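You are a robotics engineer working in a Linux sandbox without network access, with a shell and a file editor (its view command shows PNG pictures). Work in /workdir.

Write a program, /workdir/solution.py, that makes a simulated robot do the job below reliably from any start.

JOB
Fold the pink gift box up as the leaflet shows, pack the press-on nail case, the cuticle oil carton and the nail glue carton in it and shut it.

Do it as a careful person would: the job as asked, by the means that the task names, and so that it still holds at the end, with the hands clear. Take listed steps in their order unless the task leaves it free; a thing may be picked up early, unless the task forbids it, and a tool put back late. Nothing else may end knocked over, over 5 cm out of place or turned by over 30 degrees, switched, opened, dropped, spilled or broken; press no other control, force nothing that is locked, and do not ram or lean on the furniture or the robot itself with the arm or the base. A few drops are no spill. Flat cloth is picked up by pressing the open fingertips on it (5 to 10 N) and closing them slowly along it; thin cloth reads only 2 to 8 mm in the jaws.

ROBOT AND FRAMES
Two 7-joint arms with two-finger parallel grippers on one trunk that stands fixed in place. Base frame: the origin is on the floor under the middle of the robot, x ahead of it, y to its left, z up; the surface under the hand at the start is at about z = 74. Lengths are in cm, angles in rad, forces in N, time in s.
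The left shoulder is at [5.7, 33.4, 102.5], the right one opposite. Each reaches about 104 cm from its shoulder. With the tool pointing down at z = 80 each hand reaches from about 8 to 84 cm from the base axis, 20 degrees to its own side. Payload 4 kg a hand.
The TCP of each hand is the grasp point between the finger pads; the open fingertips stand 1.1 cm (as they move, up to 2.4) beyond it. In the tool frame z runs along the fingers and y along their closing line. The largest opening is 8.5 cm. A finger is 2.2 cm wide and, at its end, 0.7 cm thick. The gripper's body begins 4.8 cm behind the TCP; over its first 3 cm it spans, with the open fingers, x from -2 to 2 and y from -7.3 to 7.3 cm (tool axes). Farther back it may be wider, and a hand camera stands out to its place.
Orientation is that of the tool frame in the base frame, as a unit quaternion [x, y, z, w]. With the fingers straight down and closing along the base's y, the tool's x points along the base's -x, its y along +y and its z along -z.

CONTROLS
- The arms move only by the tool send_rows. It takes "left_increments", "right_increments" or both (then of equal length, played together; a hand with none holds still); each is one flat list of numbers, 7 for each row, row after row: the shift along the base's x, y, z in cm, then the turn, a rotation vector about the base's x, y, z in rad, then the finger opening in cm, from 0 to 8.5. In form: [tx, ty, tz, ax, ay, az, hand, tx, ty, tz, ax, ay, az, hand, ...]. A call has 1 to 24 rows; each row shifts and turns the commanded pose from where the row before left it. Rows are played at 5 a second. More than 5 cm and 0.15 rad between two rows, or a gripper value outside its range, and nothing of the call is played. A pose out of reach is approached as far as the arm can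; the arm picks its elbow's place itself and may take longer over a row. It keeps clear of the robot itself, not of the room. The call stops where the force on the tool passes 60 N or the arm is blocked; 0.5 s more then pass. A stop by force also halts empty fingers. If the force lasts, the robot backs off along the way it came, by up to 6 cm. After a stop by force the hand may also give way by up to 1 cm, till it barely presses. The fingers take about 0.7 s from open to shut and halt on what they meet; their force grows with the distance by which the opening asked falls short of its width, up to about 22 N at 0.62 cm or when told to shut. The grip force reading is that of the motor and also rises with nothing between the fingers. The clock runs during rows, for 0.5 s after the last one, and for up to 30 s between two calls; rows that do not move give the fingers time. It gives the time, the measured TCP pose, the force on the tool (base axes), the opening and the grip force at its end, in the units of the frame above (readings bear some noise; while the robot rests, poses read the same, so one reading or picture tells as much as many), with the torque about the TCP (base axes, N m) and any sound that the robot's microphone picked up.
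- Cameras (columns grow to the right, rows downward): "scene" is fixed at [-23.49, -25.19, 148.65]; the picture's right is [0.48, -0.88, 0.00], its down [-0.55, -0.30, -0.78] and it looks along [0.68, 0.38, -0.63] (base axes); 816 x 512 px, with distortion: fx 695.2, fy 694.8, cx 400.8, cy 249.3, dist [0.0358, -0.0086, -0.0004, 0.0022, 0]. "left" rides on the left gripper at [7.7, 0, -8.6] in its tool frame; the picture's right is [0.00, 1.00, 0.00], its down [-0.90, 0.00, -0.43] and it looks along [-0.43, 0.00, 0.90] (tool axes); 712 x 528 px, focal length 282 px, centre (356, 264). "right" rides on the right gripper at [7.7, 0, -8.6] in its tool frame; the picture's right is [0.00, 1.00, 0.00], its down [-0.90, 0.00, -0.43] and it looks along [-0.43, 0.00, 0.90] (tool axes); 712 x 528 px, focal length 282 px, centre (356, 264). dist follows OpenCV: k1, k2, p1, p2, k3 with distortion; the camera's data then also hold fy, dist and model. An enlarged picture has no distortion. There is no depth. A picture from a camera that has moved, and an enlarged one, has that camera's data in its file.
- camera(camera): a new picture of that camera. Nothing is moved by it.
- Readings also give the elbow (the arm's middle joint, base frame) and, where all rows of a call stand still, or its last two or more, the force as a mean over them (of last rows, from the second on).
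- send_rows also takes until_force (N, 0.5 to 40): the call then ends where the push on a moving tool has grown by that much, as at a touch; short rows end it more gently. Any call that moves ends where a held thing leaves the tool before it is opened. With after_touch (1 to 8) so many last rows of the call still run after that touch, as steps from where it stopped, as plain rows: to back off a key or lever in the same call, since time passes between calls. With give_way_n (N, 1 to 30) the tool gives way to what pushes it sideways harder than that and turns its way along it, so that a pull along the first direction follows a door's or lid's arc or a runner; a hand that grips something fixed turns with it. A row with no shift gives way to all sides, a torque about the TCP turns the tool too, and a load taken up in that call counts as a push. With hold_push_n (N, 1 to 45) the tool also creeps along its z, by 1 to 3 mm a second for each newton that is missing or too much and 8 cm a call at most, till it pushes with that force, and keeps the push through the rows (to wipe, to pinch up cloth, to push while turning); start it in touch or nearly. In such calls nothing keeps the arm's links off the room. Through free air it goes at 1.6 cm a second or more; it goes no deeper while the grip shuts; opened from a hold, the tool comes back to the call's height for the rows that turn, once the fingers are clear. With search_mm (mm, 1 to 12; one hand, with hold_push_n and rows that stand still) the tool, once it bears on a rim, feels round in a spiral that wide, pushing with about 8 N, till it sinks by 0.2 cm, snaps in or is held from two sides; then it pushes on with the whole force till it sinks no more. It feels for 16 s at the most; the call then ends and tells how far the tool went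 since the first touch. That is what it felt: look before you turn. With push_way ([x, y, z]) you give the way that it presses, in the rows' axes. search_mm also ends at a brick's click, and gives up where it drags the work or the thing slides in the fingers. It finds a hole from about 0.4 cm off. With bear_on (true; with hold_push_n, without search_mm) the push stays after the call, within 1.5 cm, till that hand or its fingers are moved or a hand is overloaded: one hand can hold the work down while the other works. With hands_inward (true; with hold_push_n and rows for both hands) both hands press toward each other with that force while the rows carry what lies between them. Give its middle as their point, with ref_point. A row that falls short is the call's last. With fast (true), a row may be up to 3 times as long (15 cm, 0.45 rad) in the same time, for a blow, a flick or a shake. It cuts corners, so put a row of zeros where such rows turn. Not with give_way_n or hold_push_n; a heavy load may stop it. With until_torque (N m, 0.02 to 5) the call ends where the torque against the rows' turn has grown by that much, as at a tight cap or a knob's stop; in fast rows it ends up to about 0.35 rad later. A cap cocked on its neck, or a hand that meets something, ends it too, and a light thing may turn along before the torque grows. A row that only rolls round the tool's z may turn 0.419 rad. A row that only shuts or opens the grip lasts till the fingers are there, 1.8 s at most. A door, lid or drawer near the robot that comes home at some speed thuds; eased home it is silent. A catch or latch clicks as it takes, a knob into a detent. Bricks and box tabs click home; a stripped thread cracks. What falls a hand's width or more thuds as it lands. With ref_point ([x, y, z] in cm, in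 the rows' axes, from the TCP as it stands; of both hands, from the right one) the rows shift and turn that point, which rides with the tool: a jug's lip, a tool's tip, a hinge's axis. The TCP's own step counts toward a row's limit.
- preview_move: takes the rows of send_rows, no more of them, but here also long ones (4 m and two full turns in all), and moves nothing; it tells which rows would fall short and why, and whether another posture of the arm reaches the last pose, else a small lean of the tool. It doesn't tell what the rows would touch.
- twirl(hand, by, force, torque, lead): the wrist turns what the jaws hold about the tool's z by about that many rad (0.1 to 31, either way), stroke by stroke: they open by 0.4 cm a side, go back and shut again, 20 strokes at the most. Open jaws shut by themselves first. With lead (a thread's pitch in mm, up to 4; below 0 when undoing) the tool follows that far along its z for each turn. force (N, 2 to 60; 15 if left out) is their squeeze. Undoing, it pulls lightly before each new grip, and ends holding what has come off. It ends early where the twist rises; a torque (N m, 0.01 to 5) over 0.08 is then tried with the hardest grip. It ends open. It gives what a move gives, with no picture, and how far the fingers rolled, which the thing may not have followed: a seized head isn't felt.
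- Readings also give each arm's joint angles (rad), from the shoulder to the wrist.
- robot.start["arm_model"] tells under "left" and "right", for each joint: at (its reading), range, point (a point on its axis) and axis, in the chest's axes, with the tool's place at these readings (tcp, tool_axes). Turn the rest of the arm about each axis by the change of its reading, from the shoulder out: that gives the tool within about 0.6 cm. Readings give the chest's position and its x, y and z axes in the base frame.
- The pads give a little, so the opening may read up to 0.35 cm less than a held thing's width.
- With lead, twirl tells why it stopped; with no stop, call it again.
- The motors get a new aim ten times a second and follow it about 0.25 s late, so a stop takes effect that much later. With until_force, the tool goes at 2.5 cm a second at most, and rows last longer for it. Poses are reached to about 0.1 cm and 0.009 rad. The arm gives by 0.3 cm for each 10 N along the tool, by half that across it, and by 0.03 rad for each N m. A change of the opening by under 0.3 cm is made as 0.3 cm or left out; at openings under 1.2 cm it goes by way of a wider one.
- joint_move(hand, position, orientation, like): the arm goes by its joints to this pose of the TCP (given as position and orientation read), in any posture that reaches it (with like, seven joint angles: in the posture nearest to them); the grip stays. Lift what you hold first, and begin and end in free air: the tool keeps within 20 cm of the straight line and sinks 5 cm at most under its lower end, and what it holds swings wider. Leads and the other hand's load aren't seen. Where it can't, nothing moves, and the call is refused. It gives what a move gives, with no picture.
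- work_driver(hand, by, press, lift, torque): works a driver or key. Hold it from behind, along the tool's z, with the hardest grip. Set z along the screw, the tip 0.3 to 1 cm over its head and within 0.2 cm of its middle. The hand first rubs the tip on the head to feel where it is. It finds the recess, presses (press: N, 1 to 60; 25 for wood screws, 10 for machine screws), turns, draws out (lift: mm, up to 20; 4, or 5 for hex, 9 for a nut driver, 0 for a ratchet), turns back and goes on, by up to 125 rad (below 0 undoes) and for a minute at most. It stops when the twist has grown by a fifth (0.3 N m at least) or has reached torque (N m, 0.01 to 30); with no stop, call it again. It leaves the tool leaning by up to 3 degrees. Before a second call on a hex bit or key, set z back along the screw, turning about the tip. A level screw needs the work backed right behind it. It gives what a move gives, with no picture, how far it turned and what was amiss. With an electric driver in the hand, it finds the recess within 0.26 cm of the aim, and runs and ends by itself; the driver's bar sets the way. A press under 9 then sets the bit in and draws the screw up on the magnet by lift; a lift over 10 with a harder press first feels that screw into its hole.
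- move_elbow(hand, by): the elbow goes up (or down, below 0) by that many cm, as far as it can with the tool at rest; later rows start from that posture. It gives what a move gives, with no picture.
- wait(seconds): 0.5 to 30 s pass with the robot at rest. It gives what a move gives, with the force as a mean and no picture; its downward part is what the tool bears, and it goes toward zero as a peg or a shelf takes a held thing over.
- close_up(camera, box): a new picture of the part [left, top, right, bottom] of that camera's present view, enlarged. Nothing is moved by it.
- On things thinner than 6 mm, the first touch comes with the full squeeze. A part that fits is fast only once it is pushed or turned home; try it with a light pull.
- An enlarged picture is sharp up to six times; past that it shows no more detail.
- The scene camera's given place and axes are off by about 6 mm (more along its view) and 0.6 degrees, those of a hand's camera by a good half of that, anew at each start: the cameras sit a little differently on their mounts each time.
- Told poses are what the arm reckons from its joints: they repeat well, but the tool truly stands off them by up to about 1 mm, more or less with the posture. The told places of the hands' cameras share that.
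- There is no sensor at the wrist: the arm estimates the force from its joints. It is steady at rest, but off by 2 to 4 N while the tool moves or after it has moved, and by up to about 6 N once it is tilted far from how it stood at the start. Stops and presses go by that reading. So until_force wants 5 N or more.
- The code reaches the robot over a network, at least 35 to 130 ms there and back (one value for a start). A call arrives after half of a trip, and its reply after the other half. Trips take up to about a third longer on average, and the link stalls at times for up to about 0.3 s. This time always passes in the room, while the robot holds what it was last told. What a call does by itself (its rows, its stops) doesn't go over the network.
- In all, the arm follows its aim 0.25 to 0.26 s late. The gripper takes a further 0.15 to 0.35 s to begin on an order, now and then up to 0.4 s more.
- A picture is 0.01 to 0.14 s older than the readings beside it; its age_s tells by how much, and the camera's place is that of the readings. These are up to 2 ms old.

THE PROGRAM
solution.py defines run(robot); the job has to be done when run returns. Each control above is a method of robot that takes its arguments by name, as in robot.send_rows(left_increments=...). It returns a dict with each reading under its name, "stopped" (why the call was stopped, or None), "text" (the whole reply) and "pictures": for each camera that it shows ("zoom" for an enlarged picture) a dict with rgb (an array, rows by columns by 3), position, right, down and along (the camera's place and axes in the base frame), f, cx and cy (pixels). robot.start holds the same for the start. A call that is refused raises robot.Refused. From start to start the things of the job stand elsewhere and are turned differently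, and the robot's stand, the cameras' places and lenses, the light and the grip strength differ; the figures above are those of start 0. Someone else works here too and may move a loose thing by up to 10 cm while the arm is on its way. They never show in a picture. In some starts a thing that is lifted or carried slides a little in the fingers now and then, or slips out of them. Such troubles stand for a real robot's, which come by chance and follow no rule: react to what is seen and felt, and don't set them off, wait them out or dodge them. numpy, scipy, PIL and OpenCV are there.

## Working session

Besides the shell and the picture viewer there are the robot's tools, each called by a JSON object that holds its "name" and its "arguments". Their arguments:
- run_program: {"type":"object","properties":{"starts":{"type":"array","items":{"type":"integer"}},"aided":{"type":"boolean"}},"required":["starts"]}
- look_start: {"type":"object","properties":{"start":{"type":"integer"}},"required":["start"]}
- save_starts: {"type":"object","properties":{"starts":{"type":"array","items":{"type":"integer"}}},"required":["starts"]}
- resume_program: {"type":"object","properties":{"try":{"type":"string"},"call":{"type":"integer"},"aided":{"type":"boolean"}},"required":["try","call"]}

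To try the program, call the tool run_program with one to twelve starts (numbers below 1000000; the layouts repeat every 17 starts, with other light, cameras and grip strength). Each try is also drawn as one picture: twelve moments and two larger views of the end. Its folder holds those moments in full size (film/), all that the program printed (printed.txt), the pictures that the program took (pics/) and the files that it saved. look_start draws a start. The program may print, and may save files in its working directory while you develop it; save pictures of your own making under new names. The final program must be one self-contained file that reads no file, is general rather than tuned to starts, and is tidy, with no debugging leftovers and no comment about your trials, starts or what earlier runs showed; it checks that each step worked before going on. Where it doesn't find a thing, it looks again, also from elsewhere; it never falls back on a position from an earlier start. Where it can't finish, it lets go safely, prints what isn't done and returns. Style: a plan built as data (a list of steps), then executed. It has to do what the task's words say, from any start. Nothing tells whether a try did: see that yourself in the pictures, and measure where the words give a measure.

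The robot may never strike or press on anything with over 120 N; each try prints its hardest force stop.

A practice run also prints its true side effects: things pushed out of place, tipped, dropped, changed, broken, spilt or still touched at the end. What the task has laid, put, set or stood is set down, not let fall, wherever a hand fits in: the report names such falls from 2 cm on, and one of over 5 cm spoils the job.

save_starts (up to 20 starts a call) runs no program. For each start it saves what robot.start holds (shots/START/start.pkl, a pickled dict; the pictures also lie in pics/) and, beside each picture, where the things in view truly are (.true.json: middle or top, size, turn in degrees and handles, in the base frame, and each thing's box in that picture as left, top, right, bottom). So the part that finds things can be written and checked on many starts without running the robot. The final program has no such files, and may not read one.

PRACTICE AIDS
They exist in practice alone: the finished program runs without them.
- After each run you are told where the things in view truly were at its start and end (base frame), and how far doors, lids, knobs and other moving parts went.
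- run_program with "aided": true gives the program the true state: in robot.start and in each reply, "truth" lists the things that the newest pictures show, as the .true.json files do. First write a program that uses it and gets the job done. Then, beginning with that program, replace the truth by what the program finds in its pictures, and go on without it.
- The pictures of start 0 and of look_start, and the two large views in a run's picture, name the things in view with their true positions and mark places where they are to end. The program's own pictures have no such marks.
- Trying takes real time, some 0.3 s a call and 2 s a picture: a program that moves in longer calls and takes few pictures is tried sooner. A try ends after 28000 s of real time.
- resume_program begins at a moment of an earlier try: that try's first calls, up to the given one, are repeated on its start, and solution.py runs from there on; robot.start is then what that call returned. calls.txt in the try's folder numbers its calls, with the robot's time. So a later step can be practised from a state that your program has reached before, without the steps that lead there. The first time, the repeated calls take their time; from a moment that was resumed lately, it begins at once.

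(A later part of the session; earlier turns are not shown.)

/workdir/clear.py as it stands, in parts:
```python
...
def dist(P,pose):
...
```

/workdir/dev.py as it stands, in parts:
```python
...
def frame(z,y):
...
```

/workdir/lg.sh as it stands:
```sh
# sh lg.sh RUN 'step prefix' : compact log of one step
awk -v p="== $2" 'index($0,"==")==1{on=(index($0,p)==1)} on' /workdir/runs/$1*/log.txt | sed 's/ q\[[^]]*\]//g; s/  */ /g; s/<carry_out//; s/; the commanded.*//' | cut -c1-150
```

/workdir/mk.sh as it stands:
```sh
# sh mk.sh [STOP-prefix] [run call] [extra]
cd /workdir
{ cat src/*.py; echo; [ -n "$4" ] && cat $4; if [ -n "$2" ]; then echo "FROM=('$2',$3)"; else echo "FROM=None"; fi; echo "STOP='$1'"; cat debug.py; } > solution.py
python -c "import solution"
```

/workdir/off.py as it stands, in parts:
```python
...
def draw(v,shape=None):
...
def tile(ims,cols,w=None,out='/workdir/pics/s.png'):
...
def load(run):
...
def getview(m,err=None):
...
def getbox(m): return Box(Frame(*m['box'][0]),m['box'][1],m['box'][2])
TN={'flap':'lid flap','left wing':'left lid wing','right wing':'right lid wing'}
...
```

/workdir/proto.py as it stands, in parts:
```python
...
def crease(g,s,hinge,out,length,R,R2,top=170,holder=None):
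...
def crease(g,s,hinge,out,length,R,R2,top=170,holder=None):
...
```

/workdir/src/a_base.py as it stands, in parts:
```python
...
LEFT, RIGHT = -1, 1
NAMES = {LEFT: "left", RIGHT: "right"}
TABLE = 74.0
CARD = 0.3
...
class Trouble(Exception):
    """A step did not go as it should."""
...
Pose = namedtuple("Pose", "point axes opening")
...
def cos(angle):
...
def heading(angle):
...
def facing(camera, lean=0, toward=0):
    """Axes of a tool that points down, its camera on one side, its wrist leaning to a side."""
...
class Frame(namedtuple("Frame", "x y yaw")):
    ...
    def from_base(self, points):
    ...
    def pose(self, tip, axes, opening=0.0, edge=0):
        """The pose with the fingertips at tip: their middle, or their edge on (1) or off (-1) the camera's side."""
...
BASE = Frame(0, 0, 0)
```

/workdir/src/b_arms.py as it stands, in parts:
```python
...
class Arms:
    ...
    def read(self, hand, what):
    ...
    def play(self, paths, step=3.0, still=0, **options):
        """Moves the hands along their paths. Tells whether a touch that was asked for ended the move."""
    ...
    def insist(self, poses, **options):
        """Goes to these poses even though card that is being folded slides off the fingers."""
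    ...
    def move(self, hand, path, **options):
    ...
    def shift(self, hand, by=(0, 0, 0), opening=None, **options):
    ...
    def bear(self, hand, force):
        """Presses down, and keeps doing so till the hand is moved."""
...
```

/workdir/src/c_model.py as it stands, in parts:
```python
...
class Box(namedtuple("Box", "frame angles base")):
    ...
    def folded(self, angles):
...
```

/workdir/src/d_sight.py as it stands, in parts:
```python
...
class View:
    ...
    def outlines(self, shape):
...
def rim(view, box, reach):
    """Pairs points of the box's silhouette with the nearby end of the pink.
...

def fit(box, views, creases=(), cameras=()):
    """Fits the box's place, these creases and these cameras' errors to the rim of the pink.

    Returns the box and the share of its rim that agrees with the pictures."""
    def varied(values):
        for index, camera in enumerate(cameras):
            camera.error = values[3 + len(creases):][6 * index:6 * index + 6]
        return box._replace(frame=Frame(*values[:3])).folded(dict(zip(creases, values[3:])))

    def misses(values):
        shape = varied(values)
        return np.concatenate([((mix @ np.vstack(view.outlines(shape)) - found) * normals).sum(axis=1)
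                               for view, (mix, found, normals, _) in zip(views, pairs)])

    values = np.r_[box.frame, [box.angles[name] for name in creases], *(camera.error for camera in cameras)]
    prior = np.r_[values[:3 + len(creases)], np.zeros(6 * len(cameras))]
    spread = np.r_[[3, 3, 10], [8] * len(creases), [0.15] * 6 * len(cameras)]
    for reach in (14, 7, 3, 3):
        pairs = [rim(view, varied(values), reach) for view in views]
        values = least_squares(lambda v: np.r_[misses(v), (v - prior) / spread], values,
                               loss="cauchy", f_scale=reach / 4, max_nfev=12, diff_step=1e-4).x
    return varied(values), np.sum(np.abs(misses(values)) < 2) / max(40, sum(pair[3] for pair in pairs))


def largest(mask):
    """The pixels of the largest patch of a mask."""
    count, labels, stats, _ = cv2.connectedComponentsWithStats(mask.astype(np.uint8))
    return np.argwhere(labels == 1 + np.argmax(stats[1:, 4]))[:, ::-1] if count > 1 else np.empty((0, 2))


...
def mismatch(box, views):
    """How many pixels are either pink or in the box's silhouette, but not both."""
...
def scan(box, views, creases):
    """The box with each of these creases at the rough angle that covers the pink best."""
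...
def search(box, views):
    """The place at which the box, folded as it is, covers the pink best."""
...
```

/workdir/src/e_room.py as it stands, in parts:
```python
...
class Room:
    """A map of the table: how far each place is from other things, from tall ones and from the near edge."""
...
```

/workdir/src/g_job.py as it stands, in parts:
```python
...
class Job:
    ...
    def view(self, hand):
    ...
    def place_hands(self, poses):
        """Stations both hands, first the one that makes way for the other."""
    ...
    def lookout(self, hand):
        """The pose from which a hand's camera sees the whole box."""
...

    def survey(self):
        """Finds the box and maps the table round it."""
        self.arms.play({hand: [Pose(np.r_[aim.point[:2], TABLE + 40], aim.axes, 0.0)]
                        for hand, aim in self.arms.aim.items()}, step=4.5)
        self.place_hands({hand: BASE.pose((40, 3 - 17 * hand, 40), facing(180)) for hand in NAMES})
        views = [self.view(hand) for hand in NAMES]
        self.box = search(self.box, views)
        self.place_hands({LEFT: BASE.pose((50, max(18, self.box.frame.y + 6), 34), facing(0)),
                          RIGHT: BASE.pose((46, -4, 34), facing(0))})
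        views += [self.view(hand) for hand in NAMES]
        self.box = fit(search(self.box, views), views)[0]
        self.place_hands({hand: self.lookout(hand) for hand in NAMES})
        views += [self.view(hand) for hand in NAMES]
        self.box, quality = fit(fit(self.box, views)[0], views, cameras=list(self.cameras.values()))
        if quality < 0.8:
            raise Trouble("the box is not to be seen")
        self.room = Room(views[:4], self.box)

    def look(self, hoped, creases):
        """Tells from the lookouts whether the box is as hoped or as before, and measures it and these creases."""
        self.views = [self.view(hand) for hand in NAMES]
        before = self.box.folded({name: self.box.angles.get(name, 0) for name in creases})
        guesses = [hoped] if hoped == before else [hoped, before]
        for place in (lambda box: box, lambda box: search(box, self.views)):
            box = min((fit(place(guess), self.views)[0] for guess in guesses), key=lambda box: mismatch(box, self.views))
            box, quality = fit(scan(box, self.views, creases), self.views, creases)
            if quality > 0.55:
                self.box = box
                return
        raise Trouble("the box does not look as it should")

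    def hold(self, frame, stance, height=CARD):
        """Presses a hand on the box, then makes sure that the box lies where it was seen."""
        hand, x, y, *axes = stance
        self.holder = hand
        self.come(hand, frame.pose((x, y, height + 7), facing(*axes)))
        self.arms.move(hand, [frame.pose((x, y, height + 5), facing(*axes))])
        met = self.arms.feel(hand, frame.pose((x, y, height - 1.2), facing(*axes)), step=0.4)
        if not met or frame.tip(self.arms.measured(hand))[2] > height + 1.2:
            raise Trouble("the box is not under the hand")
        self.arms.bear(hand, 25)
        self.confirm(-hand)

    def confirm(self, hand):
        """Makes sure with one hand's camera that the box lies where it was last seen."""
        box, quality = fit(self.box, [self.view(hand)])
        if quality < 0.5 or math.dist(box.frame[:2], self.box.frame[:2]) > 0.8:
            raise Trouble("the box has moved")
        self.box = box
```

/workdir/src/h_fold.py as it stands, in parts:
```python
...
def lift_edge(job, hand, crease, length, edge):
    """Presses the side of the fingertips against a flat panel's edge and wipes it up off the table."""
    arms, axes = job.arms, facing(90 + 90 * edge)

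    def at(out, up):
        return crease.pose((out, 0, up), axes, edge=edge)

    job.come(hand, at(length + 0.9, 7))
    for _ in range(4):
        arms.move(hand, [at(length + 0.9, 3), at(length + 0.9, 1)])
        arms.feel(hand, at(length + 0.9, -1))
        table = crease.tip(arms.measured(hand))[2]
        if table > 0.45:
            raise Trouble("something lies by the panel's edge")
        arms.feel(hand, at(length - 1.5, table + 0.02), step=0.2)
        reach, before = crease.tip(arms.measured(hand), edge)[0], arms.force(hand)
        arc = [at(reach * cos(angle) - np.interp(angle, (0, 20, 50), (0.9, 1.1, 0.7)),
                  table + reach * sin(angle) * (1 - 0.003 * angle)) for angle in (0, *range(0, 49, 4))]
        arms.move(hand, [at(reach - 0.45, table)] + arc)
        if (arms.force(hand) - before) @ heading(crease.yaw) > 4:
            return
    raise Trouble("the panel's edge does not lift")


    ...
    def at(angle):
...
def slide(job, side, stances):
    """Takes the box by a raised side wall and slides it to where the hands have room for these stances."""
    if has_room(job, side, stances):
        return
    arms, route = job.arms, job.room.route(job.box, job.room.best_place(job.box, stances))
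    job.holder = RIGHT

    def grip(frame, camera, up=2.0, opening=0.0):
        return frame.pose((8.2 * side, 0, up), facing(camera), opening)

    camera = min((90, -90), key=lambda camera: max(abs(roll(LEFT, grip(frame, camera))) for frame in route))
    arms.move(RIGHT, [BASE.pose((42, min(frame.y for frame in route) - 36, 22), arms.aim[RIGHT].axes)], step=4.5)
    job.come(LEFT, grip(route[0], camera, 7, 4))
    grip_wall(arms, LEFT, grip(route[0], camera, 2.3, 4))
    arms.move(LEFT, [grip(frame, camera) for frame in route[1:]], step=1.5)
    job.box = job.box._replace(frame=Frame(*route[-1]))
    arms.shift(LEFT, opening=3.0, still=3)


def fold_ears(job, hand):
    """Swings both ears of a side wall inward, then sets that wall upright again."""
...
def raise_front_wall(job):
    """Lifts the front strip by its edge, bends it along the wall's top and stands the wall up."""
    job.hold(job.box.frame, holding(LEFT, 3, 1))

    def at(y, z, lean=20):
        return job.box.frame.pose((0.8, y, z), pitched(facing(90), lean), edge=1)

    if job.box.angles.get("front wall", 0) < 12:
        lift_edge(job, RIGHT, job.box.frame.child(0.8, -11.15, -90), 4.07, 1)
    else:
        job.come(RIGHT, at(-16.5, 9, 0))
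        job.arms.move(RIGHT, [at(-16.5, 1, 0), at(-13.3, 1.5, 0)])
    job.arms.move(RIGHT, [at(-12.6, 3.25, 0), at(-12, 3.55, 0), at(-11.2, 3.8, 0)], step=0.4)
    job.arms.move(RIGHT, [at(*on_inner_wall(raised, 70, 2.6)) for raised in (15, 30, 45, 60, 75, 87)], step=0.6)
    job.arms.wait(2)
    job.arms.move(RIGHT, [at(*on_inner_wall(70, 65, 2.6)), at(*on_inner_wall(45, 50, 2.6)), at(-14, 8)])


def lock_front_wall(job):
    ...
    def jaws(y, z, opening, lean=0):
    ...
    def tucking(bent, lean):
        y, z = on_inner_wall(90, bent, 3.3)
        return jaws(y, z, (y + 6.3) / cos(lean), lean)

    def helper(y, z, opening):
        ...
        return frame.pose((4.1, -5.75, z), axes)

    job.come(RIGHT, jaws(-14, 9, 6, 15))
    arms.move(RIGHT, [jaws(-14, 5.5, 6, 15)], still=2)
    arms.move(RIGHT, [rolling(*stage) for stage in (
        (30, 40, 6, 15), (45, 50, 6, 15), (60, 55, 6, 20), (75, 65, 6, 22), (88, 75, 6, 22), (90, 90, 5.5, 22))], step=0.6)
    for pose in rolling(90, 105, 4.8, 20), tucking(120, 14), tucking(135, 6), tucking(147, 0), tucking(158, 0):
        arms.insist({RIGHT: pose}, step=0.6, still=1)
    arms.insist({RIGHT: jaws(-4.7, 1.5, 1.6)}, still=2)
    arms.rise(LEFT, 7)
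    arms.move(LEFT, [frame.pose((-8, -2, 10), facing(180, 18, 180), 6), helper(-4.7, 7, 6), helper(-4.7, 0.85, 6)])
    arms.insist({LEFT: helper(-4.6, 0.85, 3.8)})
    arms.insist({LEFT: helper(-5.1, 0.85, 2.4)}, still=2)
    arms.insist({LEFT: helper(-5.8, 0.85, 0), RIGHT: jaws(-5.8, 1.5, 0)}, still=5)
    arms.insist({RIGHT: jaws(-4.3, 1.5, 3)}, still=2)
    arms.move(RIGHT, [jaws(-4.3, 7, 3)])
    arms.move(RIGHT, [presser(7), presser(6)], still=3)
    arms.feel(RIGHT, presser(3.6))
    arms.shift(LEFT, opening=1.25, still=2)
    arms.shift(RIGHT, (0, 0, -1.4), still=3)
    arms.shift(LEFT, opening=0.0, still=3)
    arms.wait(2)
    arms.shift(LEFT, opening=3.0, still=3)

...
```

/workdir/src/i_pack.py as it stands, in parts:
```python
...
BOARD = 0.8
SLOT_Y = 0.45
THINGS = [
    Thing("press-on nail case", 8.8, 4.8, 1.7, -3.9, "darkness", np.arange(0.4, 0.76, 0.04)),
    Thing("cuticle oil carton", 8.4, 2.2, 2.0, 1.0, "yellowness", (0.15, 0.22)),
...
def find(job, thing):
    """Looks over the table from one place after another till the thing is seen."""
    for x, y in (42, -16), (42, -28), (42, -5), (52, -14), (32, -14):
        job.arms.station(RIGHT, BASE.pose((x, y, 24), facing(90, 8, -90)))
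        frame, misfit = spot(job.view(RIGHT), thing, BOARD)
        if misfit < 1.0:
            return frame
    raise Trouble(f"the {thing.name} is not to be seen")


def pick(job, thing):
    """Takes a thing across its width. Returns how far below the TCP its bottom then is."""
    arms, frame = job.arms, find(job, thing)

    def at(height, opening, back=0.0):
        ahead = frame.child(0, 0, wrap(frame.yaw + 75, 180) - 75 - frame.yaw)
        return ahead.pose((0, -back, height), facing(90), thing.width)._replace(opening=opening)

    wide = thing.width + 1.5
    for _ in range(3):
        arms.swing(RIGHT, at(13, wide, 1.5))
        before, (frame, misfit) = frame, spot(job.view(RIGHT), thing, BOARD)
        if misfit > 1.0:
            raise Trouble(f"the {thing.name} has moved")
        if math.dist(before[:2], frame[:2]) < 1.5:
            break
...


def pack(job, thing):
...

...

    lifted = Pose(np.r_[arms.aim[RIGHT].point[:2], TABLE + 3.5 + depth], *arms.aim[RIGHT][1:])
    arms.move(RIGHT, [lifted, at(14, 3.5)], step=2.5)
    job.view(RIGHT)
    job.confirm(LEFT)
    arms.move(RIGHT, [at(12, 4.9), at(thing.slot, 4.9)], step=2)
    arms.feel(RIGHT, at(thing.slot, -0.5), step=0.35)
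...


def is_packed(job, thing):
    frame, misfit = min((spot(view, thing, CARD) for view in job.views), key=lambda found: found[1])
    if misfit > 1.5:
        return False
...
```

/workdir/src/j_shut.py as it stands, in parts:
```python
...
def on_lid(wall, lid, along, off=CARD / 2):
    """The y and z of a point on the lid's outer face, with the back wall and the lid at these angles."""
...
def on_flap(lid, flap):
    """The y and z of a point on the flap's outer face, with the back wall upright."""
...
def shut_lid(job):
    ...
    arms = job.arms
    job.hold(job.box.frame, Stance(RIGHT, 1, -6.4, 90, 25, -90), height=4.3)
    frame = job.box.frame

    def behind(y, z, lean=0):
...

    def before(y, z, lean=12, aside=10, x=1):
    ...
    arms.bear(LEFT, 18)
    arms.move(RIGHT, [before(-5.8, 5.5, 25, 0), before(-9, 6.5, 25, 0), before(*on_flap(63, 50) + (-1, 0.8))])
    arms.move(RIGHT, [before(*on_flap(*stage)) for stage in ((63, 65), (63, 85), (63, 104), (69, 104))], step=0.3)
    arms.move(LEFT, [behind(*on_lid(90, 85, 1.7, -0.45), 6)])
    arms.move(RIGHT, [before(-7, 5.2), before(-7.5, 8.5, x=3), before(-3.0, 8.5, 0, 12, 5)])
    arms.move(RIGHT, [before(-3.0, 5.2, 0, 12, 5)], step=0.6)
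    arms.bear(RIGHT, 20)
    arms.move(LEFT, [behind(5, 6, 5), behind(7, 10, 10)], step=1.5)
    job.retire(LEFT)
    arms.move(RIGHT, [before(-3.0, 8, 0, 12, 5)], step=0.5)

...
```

```bash
cd /workdir; cat > q.py <<'E'
from off import *
import sys
def ang(m,names): 
    T=m['truth']; return {k:round(T['pink gift box '+TN.get(k,k)]['now'],1) for k in names if 'pink gift box '+TN.get(k,k) in T}
for run,step,names in (('052_start2','raising the front',['front wall','wall top','inner wall']),('052_start0','raising the right side',['right side']),('052_start1','folding the flap',['flap','back wall']),('052_start1','raising the',['left side','right side','front wall','wall top','inner wall']),('052_start7','raising the front',['front wall','wall top','inner wall'])):
    D=load(run); print(run,step)
    for m in D['views']:
        if m['step'].startswith(step):
            b=m['truth']['pink gift box']; print('  ',m['n'],m['by'],m['hand'],ang(m,names),b['centre'],b['yaw'],np.array(m['box'][0]),{k:round(m['box'][1].get(k,0)) for k in names})
E
python q.py; sh lg.sh 052_start2 'raising the front' | sed -n '8,18p;33,43p' | cut -c1-130
```

```text
052_start2 raising the front
   177 confirm 1 {'front wall': 0.0, 'wall top': -0.0, 'inner wall': -0.0} [45.6, 18.8, 74.1] -84.0 [ 45.71  18.83 -83.64] {'front wall': 0, 'wall top': 0, 'inner wall': 0}
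   194 look -1 {'front wall': 0.8, 'wall top': -0.7, 'inner wall': -0.5} [46.0, 18.9, 74.2] -84.0 [ 45.73  18.88 -83.69] {'front wall': 0, 'wall top': 0, 'inner wall': 0}
   195 look 1 {'front wall': 0.8, 'wall top': -0.7, 'inner wall': -0.5} [46.0, 18.9, 74.2] -84.0 [ 45.73  18.88 -83.69] {'front wall': 0, 'wall top': 0, 'inner wall': 0}
   202 confirm 1 {'front wall': 0.7, 'wall top': -0.7, 'inner wall': -0.5} [46.0, 18.9, 74.1] -84.0 [ 46.14  18.91 -83.46] {'front wall': 3, 'wall top': -5, 'inner wall': 0}
   219 look -1 {'front wall': 43.5, 'wall top': 15.0, 'inner wall': 20.1} [46.5, 19.0, 74.2] -83.0 [ 46.17  18.94 -83.45] {'front wall': 3, 'wall top': -5, 'inner wall': 0}
   220 look 1 {'front wall': 43.5, 'wall top': 15.0, 'inner wall': 20.1} [46.5, 19.0, 74.2] -83.0 [ 46.17  18.94 -83.45] {'front wall': 3, 'wall top': -5, 'inner wall': 0}
052_start0 raising the right side
   19 confirm 1 {'right side': 0.0} [42.1, 19.0, 74.1] -144.0 [  41.95   18.96 -144.04] {'right side': 0}
   36 look -1 {'right side': 81.4} [42.6, 19.3, 74.2] -145.0 [  41.94   18.95 -144.02] {'right side': 0}
   37 look 1 {'right side': 81.4} [42.6, 19.3, 74.2] -145.0 [  41.94   18.95 -144.02] {'right side': 0}
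   43 confirm 1 {'right side': 81.4} [42.6, 19.3, 74.1] -145.0 [  42.53   19.21 -144.53] {'right side': 82}
   57 look -1 {'right side': 89.4} [42.7, 19.3, 74.2] -145.0 [  42.55   19.18 -144.52] {'right side': 82}
   58 look 1 {'right side': 89.4} [42.7, 19.3, 74.2] -145.0 [  42.55   19.18 -144.52] {'right side': 82}
052_start1 folding the flap
   261 confirm -1 {'flap': 0.3, 'back wall': 44.0} [43.4, 20.5, 78.4] -85.0 [ 41.59  20.54 -85.05] {'flap': 0, 'back wall': 45}
   265 look -1 {'flap': 0.3, 'back wall': 43.8} [43.4, 20.5, 78.4] -85.0 [ 41.59  20.54 -85.05] {'flap': 0, 'back wall': 45}
   266 look 1 {'flap': 0.3, 'back wall': 43.8} [43.4, 20.5, 78.4] -85.0 [ 41.59  20.54 -85.05] {'flap': 0, 'back wall': 45}
   272 confirm -1 {'flap': 0.3, 'back wall': 43.8} [43.4, 20.5, 78.4] -85.0 [ 41.6   20.46 -84.83] {'flap': 0, 'back wall': 45}
   289 look -1 {'flap': 57.7, 'back wall': 43.7} [43.4, 20.5, 78.4] -85.0 [ 41.69  19.7  -84.7 ] {'flap': 0, 'back wall': 45}
   290 look 1 {'flap': 57.7, 'back wall': 43.7} [43.4, 20.5, 78.4] -85.0 [ 41.69  19.7  -84.7 ] {'flap': 0, 'back wall': 45}
052_start1 raising the
   19 confirm -1 {'left side': 0.0, 'right side': 0.1, 'front wall': 0.0, 'wall top': -0.0, 'inner wall': -0.0} [52.6, 28.5, 74.1] -127.0 [  52.33   28.27 -127.06] {'left side': 0, 'right side': 0, 'front wall': 0, 'wall top': 0, 'inner wall': 0}
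   36 look -1 {'left side': 83.6, 'right side': 0.1, 'front wall': 0.0, 'wall top': -0.0, 'inner wall': -0.0} [52.6, 28.5, 74.1] -127.0 [  52.53   28.55 -127.08] {'left side': 0, 'right side': 0, 'front wall': 0, 'wall top': 0, 'inner wall': 0}
   37 look 1 {'left side': 83.6, 'right side': 0.1, 'front wall': 0.0, 'wall top': -0.0, 'inner wall': -0.0} [52.6, 28.5, 74.1] -127.0 [  52.53   28.55 -127.08] {'left side': 0, 'right side': 0, 'front wall': 0, 'wall top': 0, 'inner wall': 0}
   59 confirm 1 {'left side': 83.6, 'right side': 0.1, 'front wall': 0.1, 'wall top': -0.0, 'inner wall': -0.0} [49.1, 25.1, 74.1] -85.0 [ 49.05  25.25 -84.89] {'left side': 84, 'right side': 0, 'front wall': 0, 'wall top': 0, 'inner wall': 0}
   76 look -1 {'left side': 83.6, 'right side': 84.0, 'front wall': 0.1, 'wall top': -0.0, 'inner wall': -0.0} [49.3, 25.4, 74.2] -84.0 [ 49.08  25.25 -84.93] {'left side': 84, 'right side': 0, 'front wall': 0, 'wall top': 0, 'inner wall': 0}
   77 look 1 {'left side': 83.6, 'right side': 84.0, 'front wall': 0.1, 'wall top': -0.0, 'inner wall': -0.0} [49.3, 25.4, 74.2] -84.0 [ 49.08  25.25 -84.93] {'left side': 84, 'right side': 0, 'front wall': 0, 'wall top': 0, 'inner wall': 0}
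   137 confirm 1 {'left side': 84.1, 'right side': 84.6, 'front wall': 0.0, 'wall top': -0.0, 'inner wall': -0.0} [49.8, 25.7, 74.1] -84.0 [ 49.69  25.84 -84.23] {'left side': 85, 'right side': 85, 'front wall': 0, 'wall top': 0, 'inner wall': 0}
   154 look -1 {'left side': 82.8, 'right side': 82.8, 'front wall': 40.9, 'wall top': 27.5, 'inner wall': 6.1} [50.3, 25.9, 74.1] -84.0 [ 49.73  25.82 -84.26] {'left side': 85, 'right side': 85, 'front wall': 0, 'wall top': 0, 'inner wall': 0}
   155 look 1 {'left side': 82.8, 'right side': 82.8, 'front wall': 40.9, 'wall top': 27.5, 'inner wall': 6.1} [50.3, 25.9, 74.1] -84.0 [ 49.73  25.82 -84.26] {'left side': 85, 'right side': 85, 'front wall': 0, 'wall top': 0, 'inner wall': 0}
052_start7 raising the front
   138 confirm 1 {'front wall': 0.0, 'wall top': -0.0, 'inner wall': -0.0} [47.6, 3.0, 74.1] -85.0 [ 47.68   2.93 -84.92] {'front wall': 0, 'wall top': 0, 'inner wall': 0}
   155 look -1 {'front wall': 40.7, 'wall top': 12.7, 'inner wall': 25.2} [48.2, 2.9, 74.1] -85.0 [ 47.74   2.9  -84.99] {'front wall': 0, 'wall top': 0, 'inner wall': 0}
   156 look 1 {'front wall': 40.7, 'wall top': 12.7, 'inner wall': 25.2} [48.2, 2.9, 74.1] -85.0 [ 47.74   2.9  -84.99] {'front wall': 0, 'wall top': 0, 'inner wall': 0}
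178 swing<come<lift_edge r[13.87 3.22 21.82] F[-0. 1. -1.] w0.0/34.0 gap9.0 
179 come<lift_edge<raise_front_wall r[ 0.84 -17.16 7.02] F[-0. -0. -1.] w0.0/33.4 gap8.2 
180 lift_edge<raise_front_wall r[ 0.83 -17.24 1.04] F[-1. -0. -2.] w0.0/33.8 gap5.1 
181 feel<lift_edge<raise_front_wall r[ 0.82 -17.25 0.02] F[-1. -0. -1.] w0.0/33.6 gap4.9 stopped in row 6 (right hand): the force 
182 feel<lift_edge<raise_front_wall r[ 0.82 -16.35 0.03] F[-0. -1. -3.] w0.0/33.8 gap4.2 stopped in row 8 (right hand): the force 
183 lift_edge<raise_front_wall r[ 0.8 -15.31 2.6 ] F[ 1. -13. 1.] w0.0/32.3 gap4.5 
184 raise_front_wall r[ 0.79 -12.32 3.81] F[-1. -1. -2.] w0.0/33.6 gap4.0 
185 raise_front_wall r[ 0.74 -4.72 5.83] F[ 0. -1. -2.] w0.0/33.7 gap2.0 
186 wait<raise_front_wall<run l[-0.91 3.59 0.69] F[-1. 2. 24.] w0.0/31.9 r[ 0.74 -4.74 5.83] F[ 0. -1. -2.] w0.0/33.9 gap2.0 
187 raise_front_wall r[ 0.81 -15.08 7.57] F[ 0. 0. -2.] w0.0/34.3 gap11.0 
188 shift<rise<retire r[ 0.76 -15.06 10.01] F[ 0. -1. -2.] w0.0/34.0 gap11.5 
206 feel<lift_edge<raise_front_wall r[ 0.79 -17.25 0. ] F[-1. -0. -0.] w0.0/33.6 gap4.9 stopped in row 7 (right hand): the force o
207 feel<lift_edge<raise_front_wall r[ 0.8 -16.41 0.02] F[-1. 1. -2.] w0.0/34.3 gap4.3 stopped in row 9 (right hand): the force on
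208 lift_edge<raise_front_wall r[ 0.73 -15.35 2.58] F[ 3. -14. 2.] w0.0/31.8 gap4.8 
209 raise_front_wall r[ 0.69 -12.46 4.32] F[ 3. -6. 7.] w0.0/31.7 gap4.4 
210 raise_front_wall r[ 0.84 -4.61 6.03] F[ 1. -2. 1.] w0.0/32.2 gap2.1 
211 wait<raise_front_wall<run l[-1.01 3.61 0.71] F[-0. 3. 25.] w0.0/31.8 r[ 0.84 -4.59 6.02] F[ 1. -2. 1.] w0.0/31.4 gap2.1 
212 raise_front_wall r[ 0.83 -15.09 7.66] F[ 2. 1. -2.] w0.0/33.4 gap11.3 
213 shift<rise<retire r[ 0.77 -15.14 10.02] F[ 1. -1. -3.] w0.0/33.6 gap11.8 
214 retire<withdraw r[12.71 4.1 21.92] F[ 1. 0. -2.] w0.0/34.3 gap9.0 
215 station<retire<withdraw r[11.96 3.49 21.98] F[-0. 0. -1.] w0.0/33.5 gap9.0 
216 shift<rise<retire l[-1.04 3.02 8.65] F[ 0. -1. -2.] w0.0/33.1 gap11.6 
```

```bash
cd /workdir; cat > q.py <<'E'
from off import *
D=load('052_start1'); ims=[]
for m in D['views']:
    if m['n'] in (261,272):
        v=getview(m); b=getbox(m); f,q=fit(b,[v]); print(b.frame,f.frame,q); ims.append(draw(v,b))
tile(ims,2)
for run in ('051_start14','052_start0','052_start1','052_start2','052_start7'):
    D=load(run); o=''
    for m in D['views']:
        if m['by']=='confirm':
            v=getview(m); b=getbox(m); f,q=fit(b,[v])
            mix,found,normals,n=rim(v,b,4); e=((mix@np.vstack(v.outlines(b))-found)*normals).sum(1)
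            o+=f" {math.dist(f.frame[:2],b.frame[:2]):.2f}/{q:.2f}/{np.sum(abs(e)<3)/max(n,40):.2f}"
    print(run,o)
E
python q.py
```

```text
Frame(x=np.float64(41.592842148635974), y=np.float64(20.53958140533952), yaw=np.float64(-85.05117586433218)) Frame(x=np.float64(41.711968815964795), y=np.float64(19.713050549324233), yaw=np.float64(-84.70081667257888)) 0.8193548387096774
Frame(x=np.float64(41.59855605540061), y=np.float64(20.461469617190588), yaw=np.float64(-84.83028531927367)) Frame(x=np.float64(41.686471642286165), y=np.float64(19.695884365637596), yaw=np.float64(-84.69817615421186)) 0.8116883116883117
051_start14  0.05/0.99/0.99 0.35/0.96/0.79 0.06/0.99/0.97 0.09/0.94/0.94 0.06/0.96/0.97 0.12/0.85/0.81 0.12/0.81/0.84 0.11/0.79/0.84 0.17/0.80/0.82
052_start0  0.01/1.00/1.00 0.03/0.97/0.97 0.17/1.00/1.00 0.13/0.79/0.85 0.03/0.80/0.80 0.04/0.86/0.86 0.10/0.95/1.00
052_start1  0.35/1.00/0.91 0.03/0.99/0.99 0.26/1.00/1.00 0.02/0.87/0.89 0.04/1.00/1.00 0.09/0.99/1.00 0.34/0.74/0.56 0.12/0.87/0.84 0.84/0.82/0.93 0.77/0.81/0.90 0.02/0.89/0.91
052_start2  0.17/1.00/1.00 0.02/1.00/1.00 0.03/1.00/1.00 0.09/0.92/0.92 0.03/0.91/0.92 0.05/1.00/1.00 0.04/1.00/1.00 0.06/1.00/1.00 0.23/0.73/0.77 0.01/0.86/0.95 0.04/0.85/0.97 0.01/0.94/0.93 0.02/0.98/0.99
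052_start7  0.03/0.99/0.98 0.06/1.00/1.00 0.03/0.82/0.81 0.04/0.92/0.92 0.07/1.00/1.00 0.09/1.00/1.00 0.22/0.87/0.85 0.04/0.83/0.88 0.02/0.91/0.92 0.00/0.99/0.99 0.05/0.71/0.81 0.05/0.73/0.86 0.05/0.75/0.86 0.23/0.81/0.72
```

View /workdir/pics/s.png

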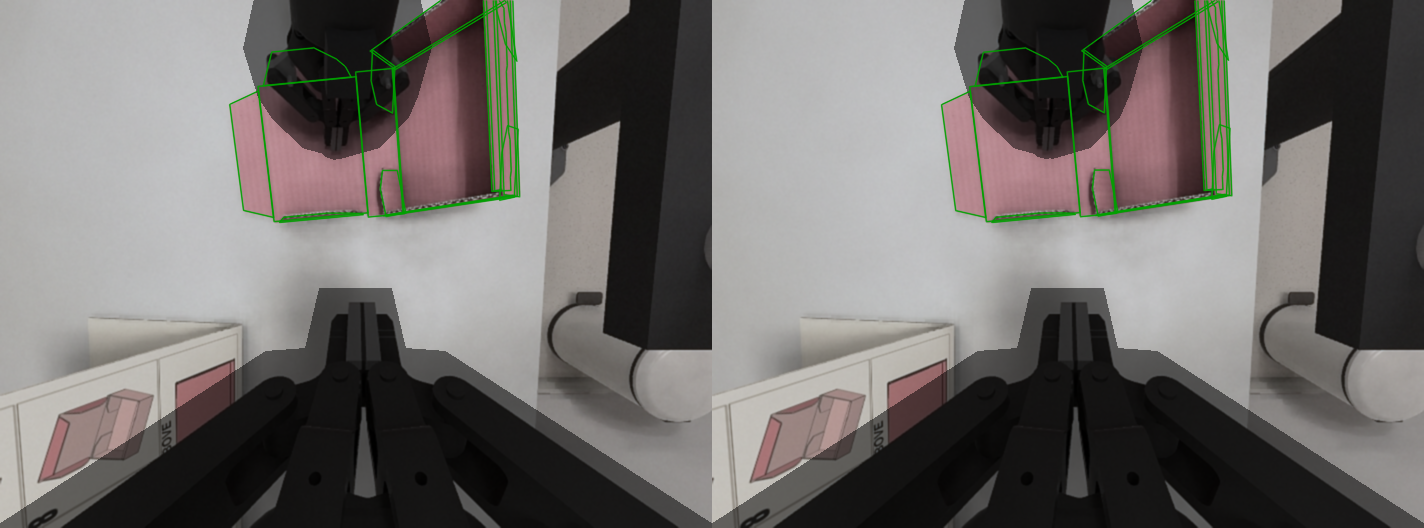

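```bash
cd /workdir; cat > ed.py <<'E'
def rep(f,*pairs):
    p='/workdir/src/'+f; s=open(p).read()
    for a,b in zip(pairs[::2],pairs[1::2]):
        assert s.count(a)==1,(f,s.count(a),a)
        s=s.replace(a,b)
    open(p,'w').write(s)
E
python - <<'E'
from ed import rep
rep('d_sight.py',
'def fit(box, views, creases=(), cameras=()):','def fit(box, views, creases=(), cameras=(), reaches=(14, 7, 3, 3)):',
'    for reach in (14, 7, 3, 3):','    for reach in reaches:',
'''def largest(mask):''','''def refit(box, views, creases=()):
    """The better of a fit that keeps near the box as given and one that looks farther."""
    near, far = fit(box, views, creases, reaches=(4, 3)), fit(box, views, creases)
    return near if near[1] > far[1] + 0.02 else far


def largest(mask):''')
rep('g_job.py',
'box, quality = fit(scan(box, self.views, creases), self.views, creases)','box, quality = refit(scan(box, self.views, creases), self.views, creases)',
'box = min((fit(place(guess), self.views)[0]','box = min((refit(place(guess), self.views)[0]',
'box, quality = fit(self.box, [self.view(hand)])','box, quality = refit(self.box, [self.view(hand)])',
'self.arms.bear(hand, 25)','self.arms.bear(hand, force)',
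'def hold(self, frame, stance, height=CARD):','def hold(self, frame, stance, height=CARD, force=30):')
rep('h_fold.py',
'    for _ in range(4):\n        arms.move(hand, [at(length + 0.9, 3)','    for press in 1.3, 1.5, 1.7, 1.9:\n        arms.move(hand, [at(length + 0.9, 3)',
'np.interp(angle, (0, 20, 50), (0.9, 1.1, 0.7))','press * np.interp(angle, (0, 20, 50), (1, 1.15, 0.7))',
'[at(reach - 0.45, table)] + arc','[at(reach - press / 2, table)] + arc',
'heading(crease.yaw) > 4:','heading(crease.yaw) > 5:',
'[at(-12.6, 3.25, 0), at(-12, 3.55, 0), at(-11.2, 3.8, 0)]','[at(-12.5, 3.0, 0), at(-12, 3.25, 0), at(-11.2, 3.5, 0)]',
'return jaws(y, z, (y + 6.3) / cos(lean), lean)','return jaws(y, z + 0.2, (y + 6.3) / cos(lean), lean)',
'''    arms.insist({RIGHT: jaws(-4.7, 1.5, 1.6)}, still=2)
''','''    arms.insist({RIGHT: jaws(-4.7, 1.7, 1.6)}, still=2)
''',
'''    arms.insist({LEFT: helper(-5.1, 0.85, 2.4)}, still=2)
    arms.insist({LEFT: helper(-5.8, 0.85, 0), RIGHT: jaws(-5.8, 1.5, 0)}, still=5)
    arms.insist({RIGHT: jaws(-4.3, 1.5, 3)}, still=2)
''','''    for lift in 0, 0.2, 0.4:
        arms.insist({LEFT: helper(-5.1, 0.85, 2.4)}, still=2)
        arms.insist({LEFT: helper(-5.8, 0.85 + lift, 0), RIGHT: jaws(-5.8, 1.7 + lift, 0)}, still=5)
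        if max(map(arms.width, NAMES)) < 1.15:
            break
        arms.insist({RIGHT: jaws(-3.9, 1.7, 2.4)}, still=2)
    arms.insist({RIGHT: jaws(-4.3, 1.7, 3)}, still=2)
''',
'''    arms.shift(LEFT, opening=3.0, still=3)


def tabs''','''    job.holder = RIGHT
    arms.insist({LEFT: helper(-4.7, 0.85, 6)}, still=3)


def tabs''')
rep('j_shut.py',
'height=4.3)','height=4.3, force=25)',
'arms.move(RIGHT, [before(-5.8, 5.5, 25, 0), before(-9, 6.5, 25, 0), before(*on_flap(63, 50) + (-1, 0.8))])',
'arms.move(RIGHT, [before(-5.8, 4.9, 25, 0), before(-9, 5.3, 25, 0), before(*on_flap(63, 50) + (-1, -0.45))])',
'[before(*on_flap(*stage)) for stage in ((63, 65), (63, 85), (63, 104), (69, 104))], step=0.3)',
'[before(*on_flap(*stage) - (0, 1.25)) for stage in ((63, 65), (63, 85), (63, 104), (69, 104))],\n              step=0.3)',
'behind(*on_lid(90, 85, 1.7, -0.45), 6)','behind(*on_lid(90, 85, 1.7, -1.35), 6)',
'[before(-7, 5.2), before(-7.5, 8.5, x=3), before(-3.0, 8.5, 0, 12, 5)]','[before(-7, 4), before(-7.5, 7.3, x=3), before(-3.0, 7.3, 0, 12, 5)]',
'[before(-3.0, 5.2, 0, 12, 5)], step=0.6','[before(-3.0, 4, 0, 12, 5)], step=0.6',
'[behind(5, 6, 5), behind(7, 10, 10)]','[behind(5, 5.1, 5), behind(7, 10, 10)]',
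'[before(-3.0, 8, 0, 12, 5)], step=0.5','[before(-3.0, 7, 0, 12, 5)], step=0.5')
rep('i_pack.py',
'if misfit < 1.0:','if misfit < MISFIT:','if misfit > 1.0:','if misfit > MISFIT:','if misfit > 1.5:','if misfit > MISFIT:',
'SLOT_Y = 0.45\n','SLOT_Y = 0.45\nMISFIT = 1.6\n',
'''    lifted = Pose(np.r_[arms.aim[RIGHT].point[:2], TABLE + 3.5 + depth], *arms.aim[RIGHT][1:])
    arms.move(RIGHT, [lifted, at(14, 3.5)], step=2.5)
''','''    height = 3.7 if job.box.frame.from_base(arms.aim[RIGHT].point)[0] > 14 else 5.5
    lifted = Pose(np.r_[arms.aim[RIGHT].point[:2], TABLE + height + depth], *arms.aim[RIGHT][1:])
    arms.move(RIGHT, [lifted, at(14, height)], step=2.5)
''',
'[at(12, 4.9), at(thing.slot, 4.9)], step=2)','[at(12.5, 5.5), at(thing.slot, 5.5), at(thing.slot, 3.5)], step=2.5)')
E
grep -n "lean\|-1.35" src/j_shut.py | head; sh mk.sh "making room for the lid" 052_start0 174
```

```text
22:    def behind(y, z, lean=0):
23:        return frame.pose((-1, y, z), about((0, 1, 0), -10) @ pitched(facing(90), -lean), edge=-1)
25:    def before(y, z, lean=12, aside=10, x=1):
26:        return frame.pose((x, y, z), about((0, 1, 0), aside) @ pitched(facing(90), lean), edge=1)
32:              + [behind(*on_lid(90, lid, along), lean) for lid, along, lean in ((22, 7, 10), (30, 3.5, 20), (40, 1.8, 27))],
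39:    arms.move(LEFT, [behind(*on_lid(90, 85, 1.7, -1.35), 6)])
```

{"name": "resume_program", "arguments": {"try": "052_start0", "call": 174, "aided": true}}

```text
start 0: the program ran to its end; ended at 482 s after 41 calls; force stops 0; side effects: none; picture: runs/055_start0/film.png
truly, at the start (base frame, cm): pink gift box middle [42.1, 19.0, 74.1], turned -144.0 degrees; press-on nail case middle [49.4, -16.4, 75.6], turned 175.0 degrees; pink gift box inside top [42.2, 18.9, 74.3], turned -144.0 degrees; cuticle oil carton middle [41.4, -15.7, 75.8], turned 85.0 degrees; nail glue carton middle [34.6, -15.2, 75.6], turned 85.0 degrees; pink gift box left front ear middle [45.4, 32.0, 74.1], turned to -0.0 degrees (shut 90.0, open 0.0); pink gift box left side middle [50.4, 25.1, 74.1], turned to 0.0 degrees (shut 90.0, open 0.0); order board middle [42.2, -15.8, 74.4], turned 85.0 degrees; pink gift box front wall middle [37.2, 25.8, 74.1], turned to -0.0 degrees (shut 90.0, open 0.0); pink gift box wall top middle [35.7, 27.8, 74.1], turned to -0.0 degrees (shut 90.0, open 0.0); pink gift box inner wall middle [34.3, 29.8, 74.1], turned to -0.0 degrees (shut 90.0, open 0.0); pink gift box left back ear middle [55.2, 18.4, 74.1], turned to 0.0 degrees (shut 90.0, open 0.0); pink gift box lid flap middle [55.8, 0.0, 74.1], turned to 0.0 degrees (shut 90.0, open 0.0); pink gift box right lid wing middle [44.2, 0.3, 74.1], turned to 0.0 degrees (shut 90.0, open 0.0); pink gift box back wall middle [47.0, 12.3, 74.1], turned to -0.0 degrees (shut 90.0, open 0.0); pink gift box lid middle [51.5, 6.0, 74.1], turned to -0.0 degrees (shut 90.0, open 0.0)
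truly, at the end (base frame, cm): pink gift box middle [45.9, 14.3, 74.2], turned -84.0 degrees; press-on nail case middle [49.4, -16.4, 75.6], turned 175.0 degrees; pink gift box inside top [46.0, 14.3, 74.3], turned -84.0 degrees; cuticle oil carton middle [41.4, -15.7, 75.8], turned 85.0 degrees; nail glue carton middle [34.6, -15.2, 75.6], turned 85.0 degrees; pink gift box right back ear middle [52.5, 9.2, 76.3], turned to 85.3 degrees (shut 90.0, open 0.0); pink gift box right side middle [46.7, 6.2, 76.3], turned to 90.4 degrees (shut 90.0, open 0.0); pink gift box left back ear middle [51.3, 20.6, 76.3], turned to 83.9 degrees (shut 90.0, open 0.0); pink gift box left side middle [45.0, 22.4, 76.3], turned to 90.3 degrees (shut 90.0, open 0.0); pink gift box left lid wing middle [61.2, 25.2, 74.2], turned to -0.0 degrees (shut 90.0, open 0.0); pink gift box right lid wing middle [63.2, 6.8, 74.2], turned to 0.0 degrees (shut 90.0, open 0.0); pink gift box wall top middle [40.1, 13.7, 78.5], turned to 85.8 degrees (shut 90.0, open 0.0); pink gift box back wall middle [54.2, 15.2, 74.2], turned to -0.1 degrees (shut 90.0, open 0.0); pink gift box inner wall middle [40.4, 13.7, 76.4], turned to 93.2 degrees (shut 90.0, open 0.0); pink gift box front wall middle [39.7, 13.6, 76.3], turned to 89.3 degrees (shut 90.0, open 0.0); pink gift box lid middle [61.9, 16.0, 74.2], turned to 0.0 degrees (shut 90.0, open 0.0)
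truly, parts that move: pink gift box left front ear turns from 90 (shut) to 0 (open) degrees: -0 at the start, -68.5 to 147.8 on the way, 89.5 at the end; pink gift box left side turns from 90 (shut) to 0 (open) degrees: 0 at the start, 0 to 157.7 on the way, 90.3 at the end; pink gift box front wall turns from 90 (shut) to 0 (open) degrees: -0 at the start, -0 to 90.8 on the way, 89.3 at the end; pink gift box wall top turns from 90 (shut) to 0 (open) degrees: -0 at the start, -0 to 98.4 on the way, 85.8 at the end; pink gift box inner wall turns from 90 (shut) to 0 (open) degrees: -0 at the start, -0 to 109.7 on the way, 93.2 at the end; pink gift box left back ear turns from 90 (shut) to 0 (open) degrees: 0 at the start, -68.5 to 147 on the way, 83.9 at the end; pink gift box lid flap turns from 90 (shut) to 0 (open) degrees: 0 at the start, 0 to 0 on the way, -0 at the end; pink gift box right lid wing turns from 90 (shut) to 0 (open) degrees: 0 at the start, 0 to 0 on the way, 0 at the end
#215 locking the front wall: Ls=90/89 Rs=90/90 Lfe=90/87 Rfe=90/85 Lbe=84/85 Rbe=85/86 fw=89/89 wt=86/90 iw=93/87 err[-0.06  0.15]-0 @46,14,-84 g((3.0), 194) F(30, 180) 204:click, click
calls 215 t 482 real 54
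```

```bash
cd /workdir; python - <<'E'
from ed import rep
s=open('src/g_job.py').read()
a=s.index('    def survey(self):'); b=s.index('    def hold(self')
s=s[:a]+'''    def overlook(self, ahead, camera):
        """Pictures of the table from high up, with the cameras on the near or the far side of the hands."""
        self.place_hands({LEFT: BASE.pose((ahead + 2, max(18, self.box.frame.y + 6), 36), facing(camera)),
                          RIGHT: BASE.pose((ahead - 2, -8, 36), facing(camera))})
        return [self.view(hand) for hand in NAMES]

    def survey(self):
        """Finds the box, learns how the cameras sit and maps the table."""
        self.arms.play({hand: [Pose(np.r_[aim.point[:2], TABLE + 40], aim.axes, 0.0)]
                        for hand, aim in self.arms.aim.items()}, step=4.5)
        for near, far in (40, 48), (48, 42), (34, 54):
            views = self.overlook(near, 180)
            self.box = search(self.box, views)
            views += self.overlook(far, 0)
            self.box = fit(search(self.box, views), views)[0]
            self.place_hands({hand: self.lookout(hand) for hand in NAMES})
            views += [self.view(hand) for hand in NAMES]
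            self.box, quality = fit(fit(self.box, views)[0], views, cameras=list(self.cameras.values()))
            if quality > 0.8:
                self.room = Room(views[:4], self.box)
                return
        raise Trouble("the box is not to be seen")

    def recognise(self, guesses, creases):
        """Tells whether the lookouts show the box in one of these shapes, and if so measures it and these creases."""
        self.views = [self.view(hand) for hand in NAMES]
        for place in (lambda box: box, lambda box: search(box, self.views)):
            box = min((refit(place(guess), self.views)[0] for guess in guesses), key=lambda box: mismatch(box, self.views))
            box, quality = refit(scan(box, self.views, creases), self.views, creases)
            if quality > 0.55:
                self.box = box
                return True
        return False

    def look(self, hoped, creases):
        """Measures the box, which is either as hoped or as before. Where it is not seen, looks for it from high up."""
        before = self.box.folded({name: self.box.angles.get(name, 0) for name in creases})
        guesses = [hoped] if hoped == before else [hoped, before]
        if self.recognise(guesses, creases):
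            return
        for ahead in 40, 48:
            views = self.overlook(ahead, 180)
            guesses = [search(guess, views) for guess in guesses]
            self.box = self.box._replace(frame=min(guesses, key=lambda box: mismatch(box, views)).frame)
            self.place_hands({hand: self.lookout(hand) for hand in NAMES})
            if self.recognise(guesses, creases):
                return
        raise Trouble("the box does not look as it should")

'''+s[b:]
open('/tmp/g_new.py','w').write(s)
E
sed -n '/def survey/,/def look/p' src/g_job.py | head -20; cat t1.py | head -30; ls shots | head -40 | tr '\n' ' '
```

```text
    def survey(self):
        """Finds the box and maps the table round it."""
        self.arms.play({hand: [Pose(np.r_[aim.point[:2], TABLE + 40], aim.axes, 0.0)]
                        for hand, aim in self.arms.aim.items()}, step=4.5)
        self.place_hands({hand: BASE.pose((40, 3 - 17 * hand, 40), facing(180)) for hand in NAMES})
        views = [self.view(hand) for hand in NAMES]
        self.box = search(self.box, views)
        self.place_hands({LEFT: BASE.pose((50, max(18, self.box.frame.y + 6), 34), facing(0)),
                          RIGHT: BASE.pose((46, -4, 34), facing(0))})
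        views += [self.view(hand) for hand in NAMES]
        self.box = fit(search(self.box, views), views)[0]
        self.place_hands({hand: self.lookout(hand) for hand in NAMES})
        views += [self.view(hand) for hand in NAMES]
        self.box, quality = fit(fit(self.box, views)[0], views, cameras=list(self.cameras.values()))
        if quality < 0.8:
            raise Trouble("the box is not to be seen")
        self.room = Room(views[:4], self.box)

    def look(self, hoped, creases):
from proto import *; from boxm import *; import clear
def W(tip,R,w=0,off=(0,0,0)): return (np.array(tip,float)-R@(np.array([0,0,reach(w)])+off),R,w)
for name,H in (('O(1,0,25,-40) X5',W([5,-6.1,4.9],O(1,0,25,-40))),('O(1,0,30,-30) X6.5',W([6.5,-6.1,4.9],O(1,0,30,-30))),('O(1,40,25,-40) X5',W([5,-6.1,4.9],O(1,40,25,-40))),('O(1,-40,25,-40) X5',W([5,-6.1,4.9],O(1,-40,25,-40))),('O(1,90,20,-90) X0',W([0,-6.1,4.9],O(1,90,20,-90)))):
    print(name,[(l,round(clear.dist(cloud(dict(TRAY,bw=90,lid=l,flap=58,Lw=92,Rw=92),['lid','flap','Lw','Rw']),H),1)) for l in (0,10,20,30,40,50,60)])
pt=lambda b,l,f,r:lidpt(b,l,11.28,0)+r*np.array([cd(b+l+f),sd(b+l+f)])+0.15*np.array([sd(b+l+f),-cd(b+l+f)])
for l in (55,60,65,70,72,75,80): print(l,[pt(90,l,f,3.48) for f in (58,80,100)],[pt(90,l,f,2.2) for f in (58,80,100)])
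for nA,RA,offA in (('90',O(-1,90),(-1.1,0,0)),('90 lean',O(-1,90,15,30),(-1.1,0,0)),('0',O(-1,0,20,0),(0,-0.55,0))):
  for nB,RB,offB in (('90',O(1,90,10,-60),(1.1,0,0)),('0',O(1,0,20,-45),(0,-0.55,0)),('45',O(1,45,20,-45),(0,0,0))):
    A=W([-1,*lidpt(90,68,3.5)],RA,0,offA); B=W([1.5,-5.2,5.2],RB,0,offB)
    print(nA,nB,round(clear.gap(A,B),1),round(clear.dist(cloud(dict(TRAY,bw=90,lid=68,flap=100),['lid']),B),1))
0 1 10 11 12 13 14 15 16 2 3 4 5 6 7 8 9 
```

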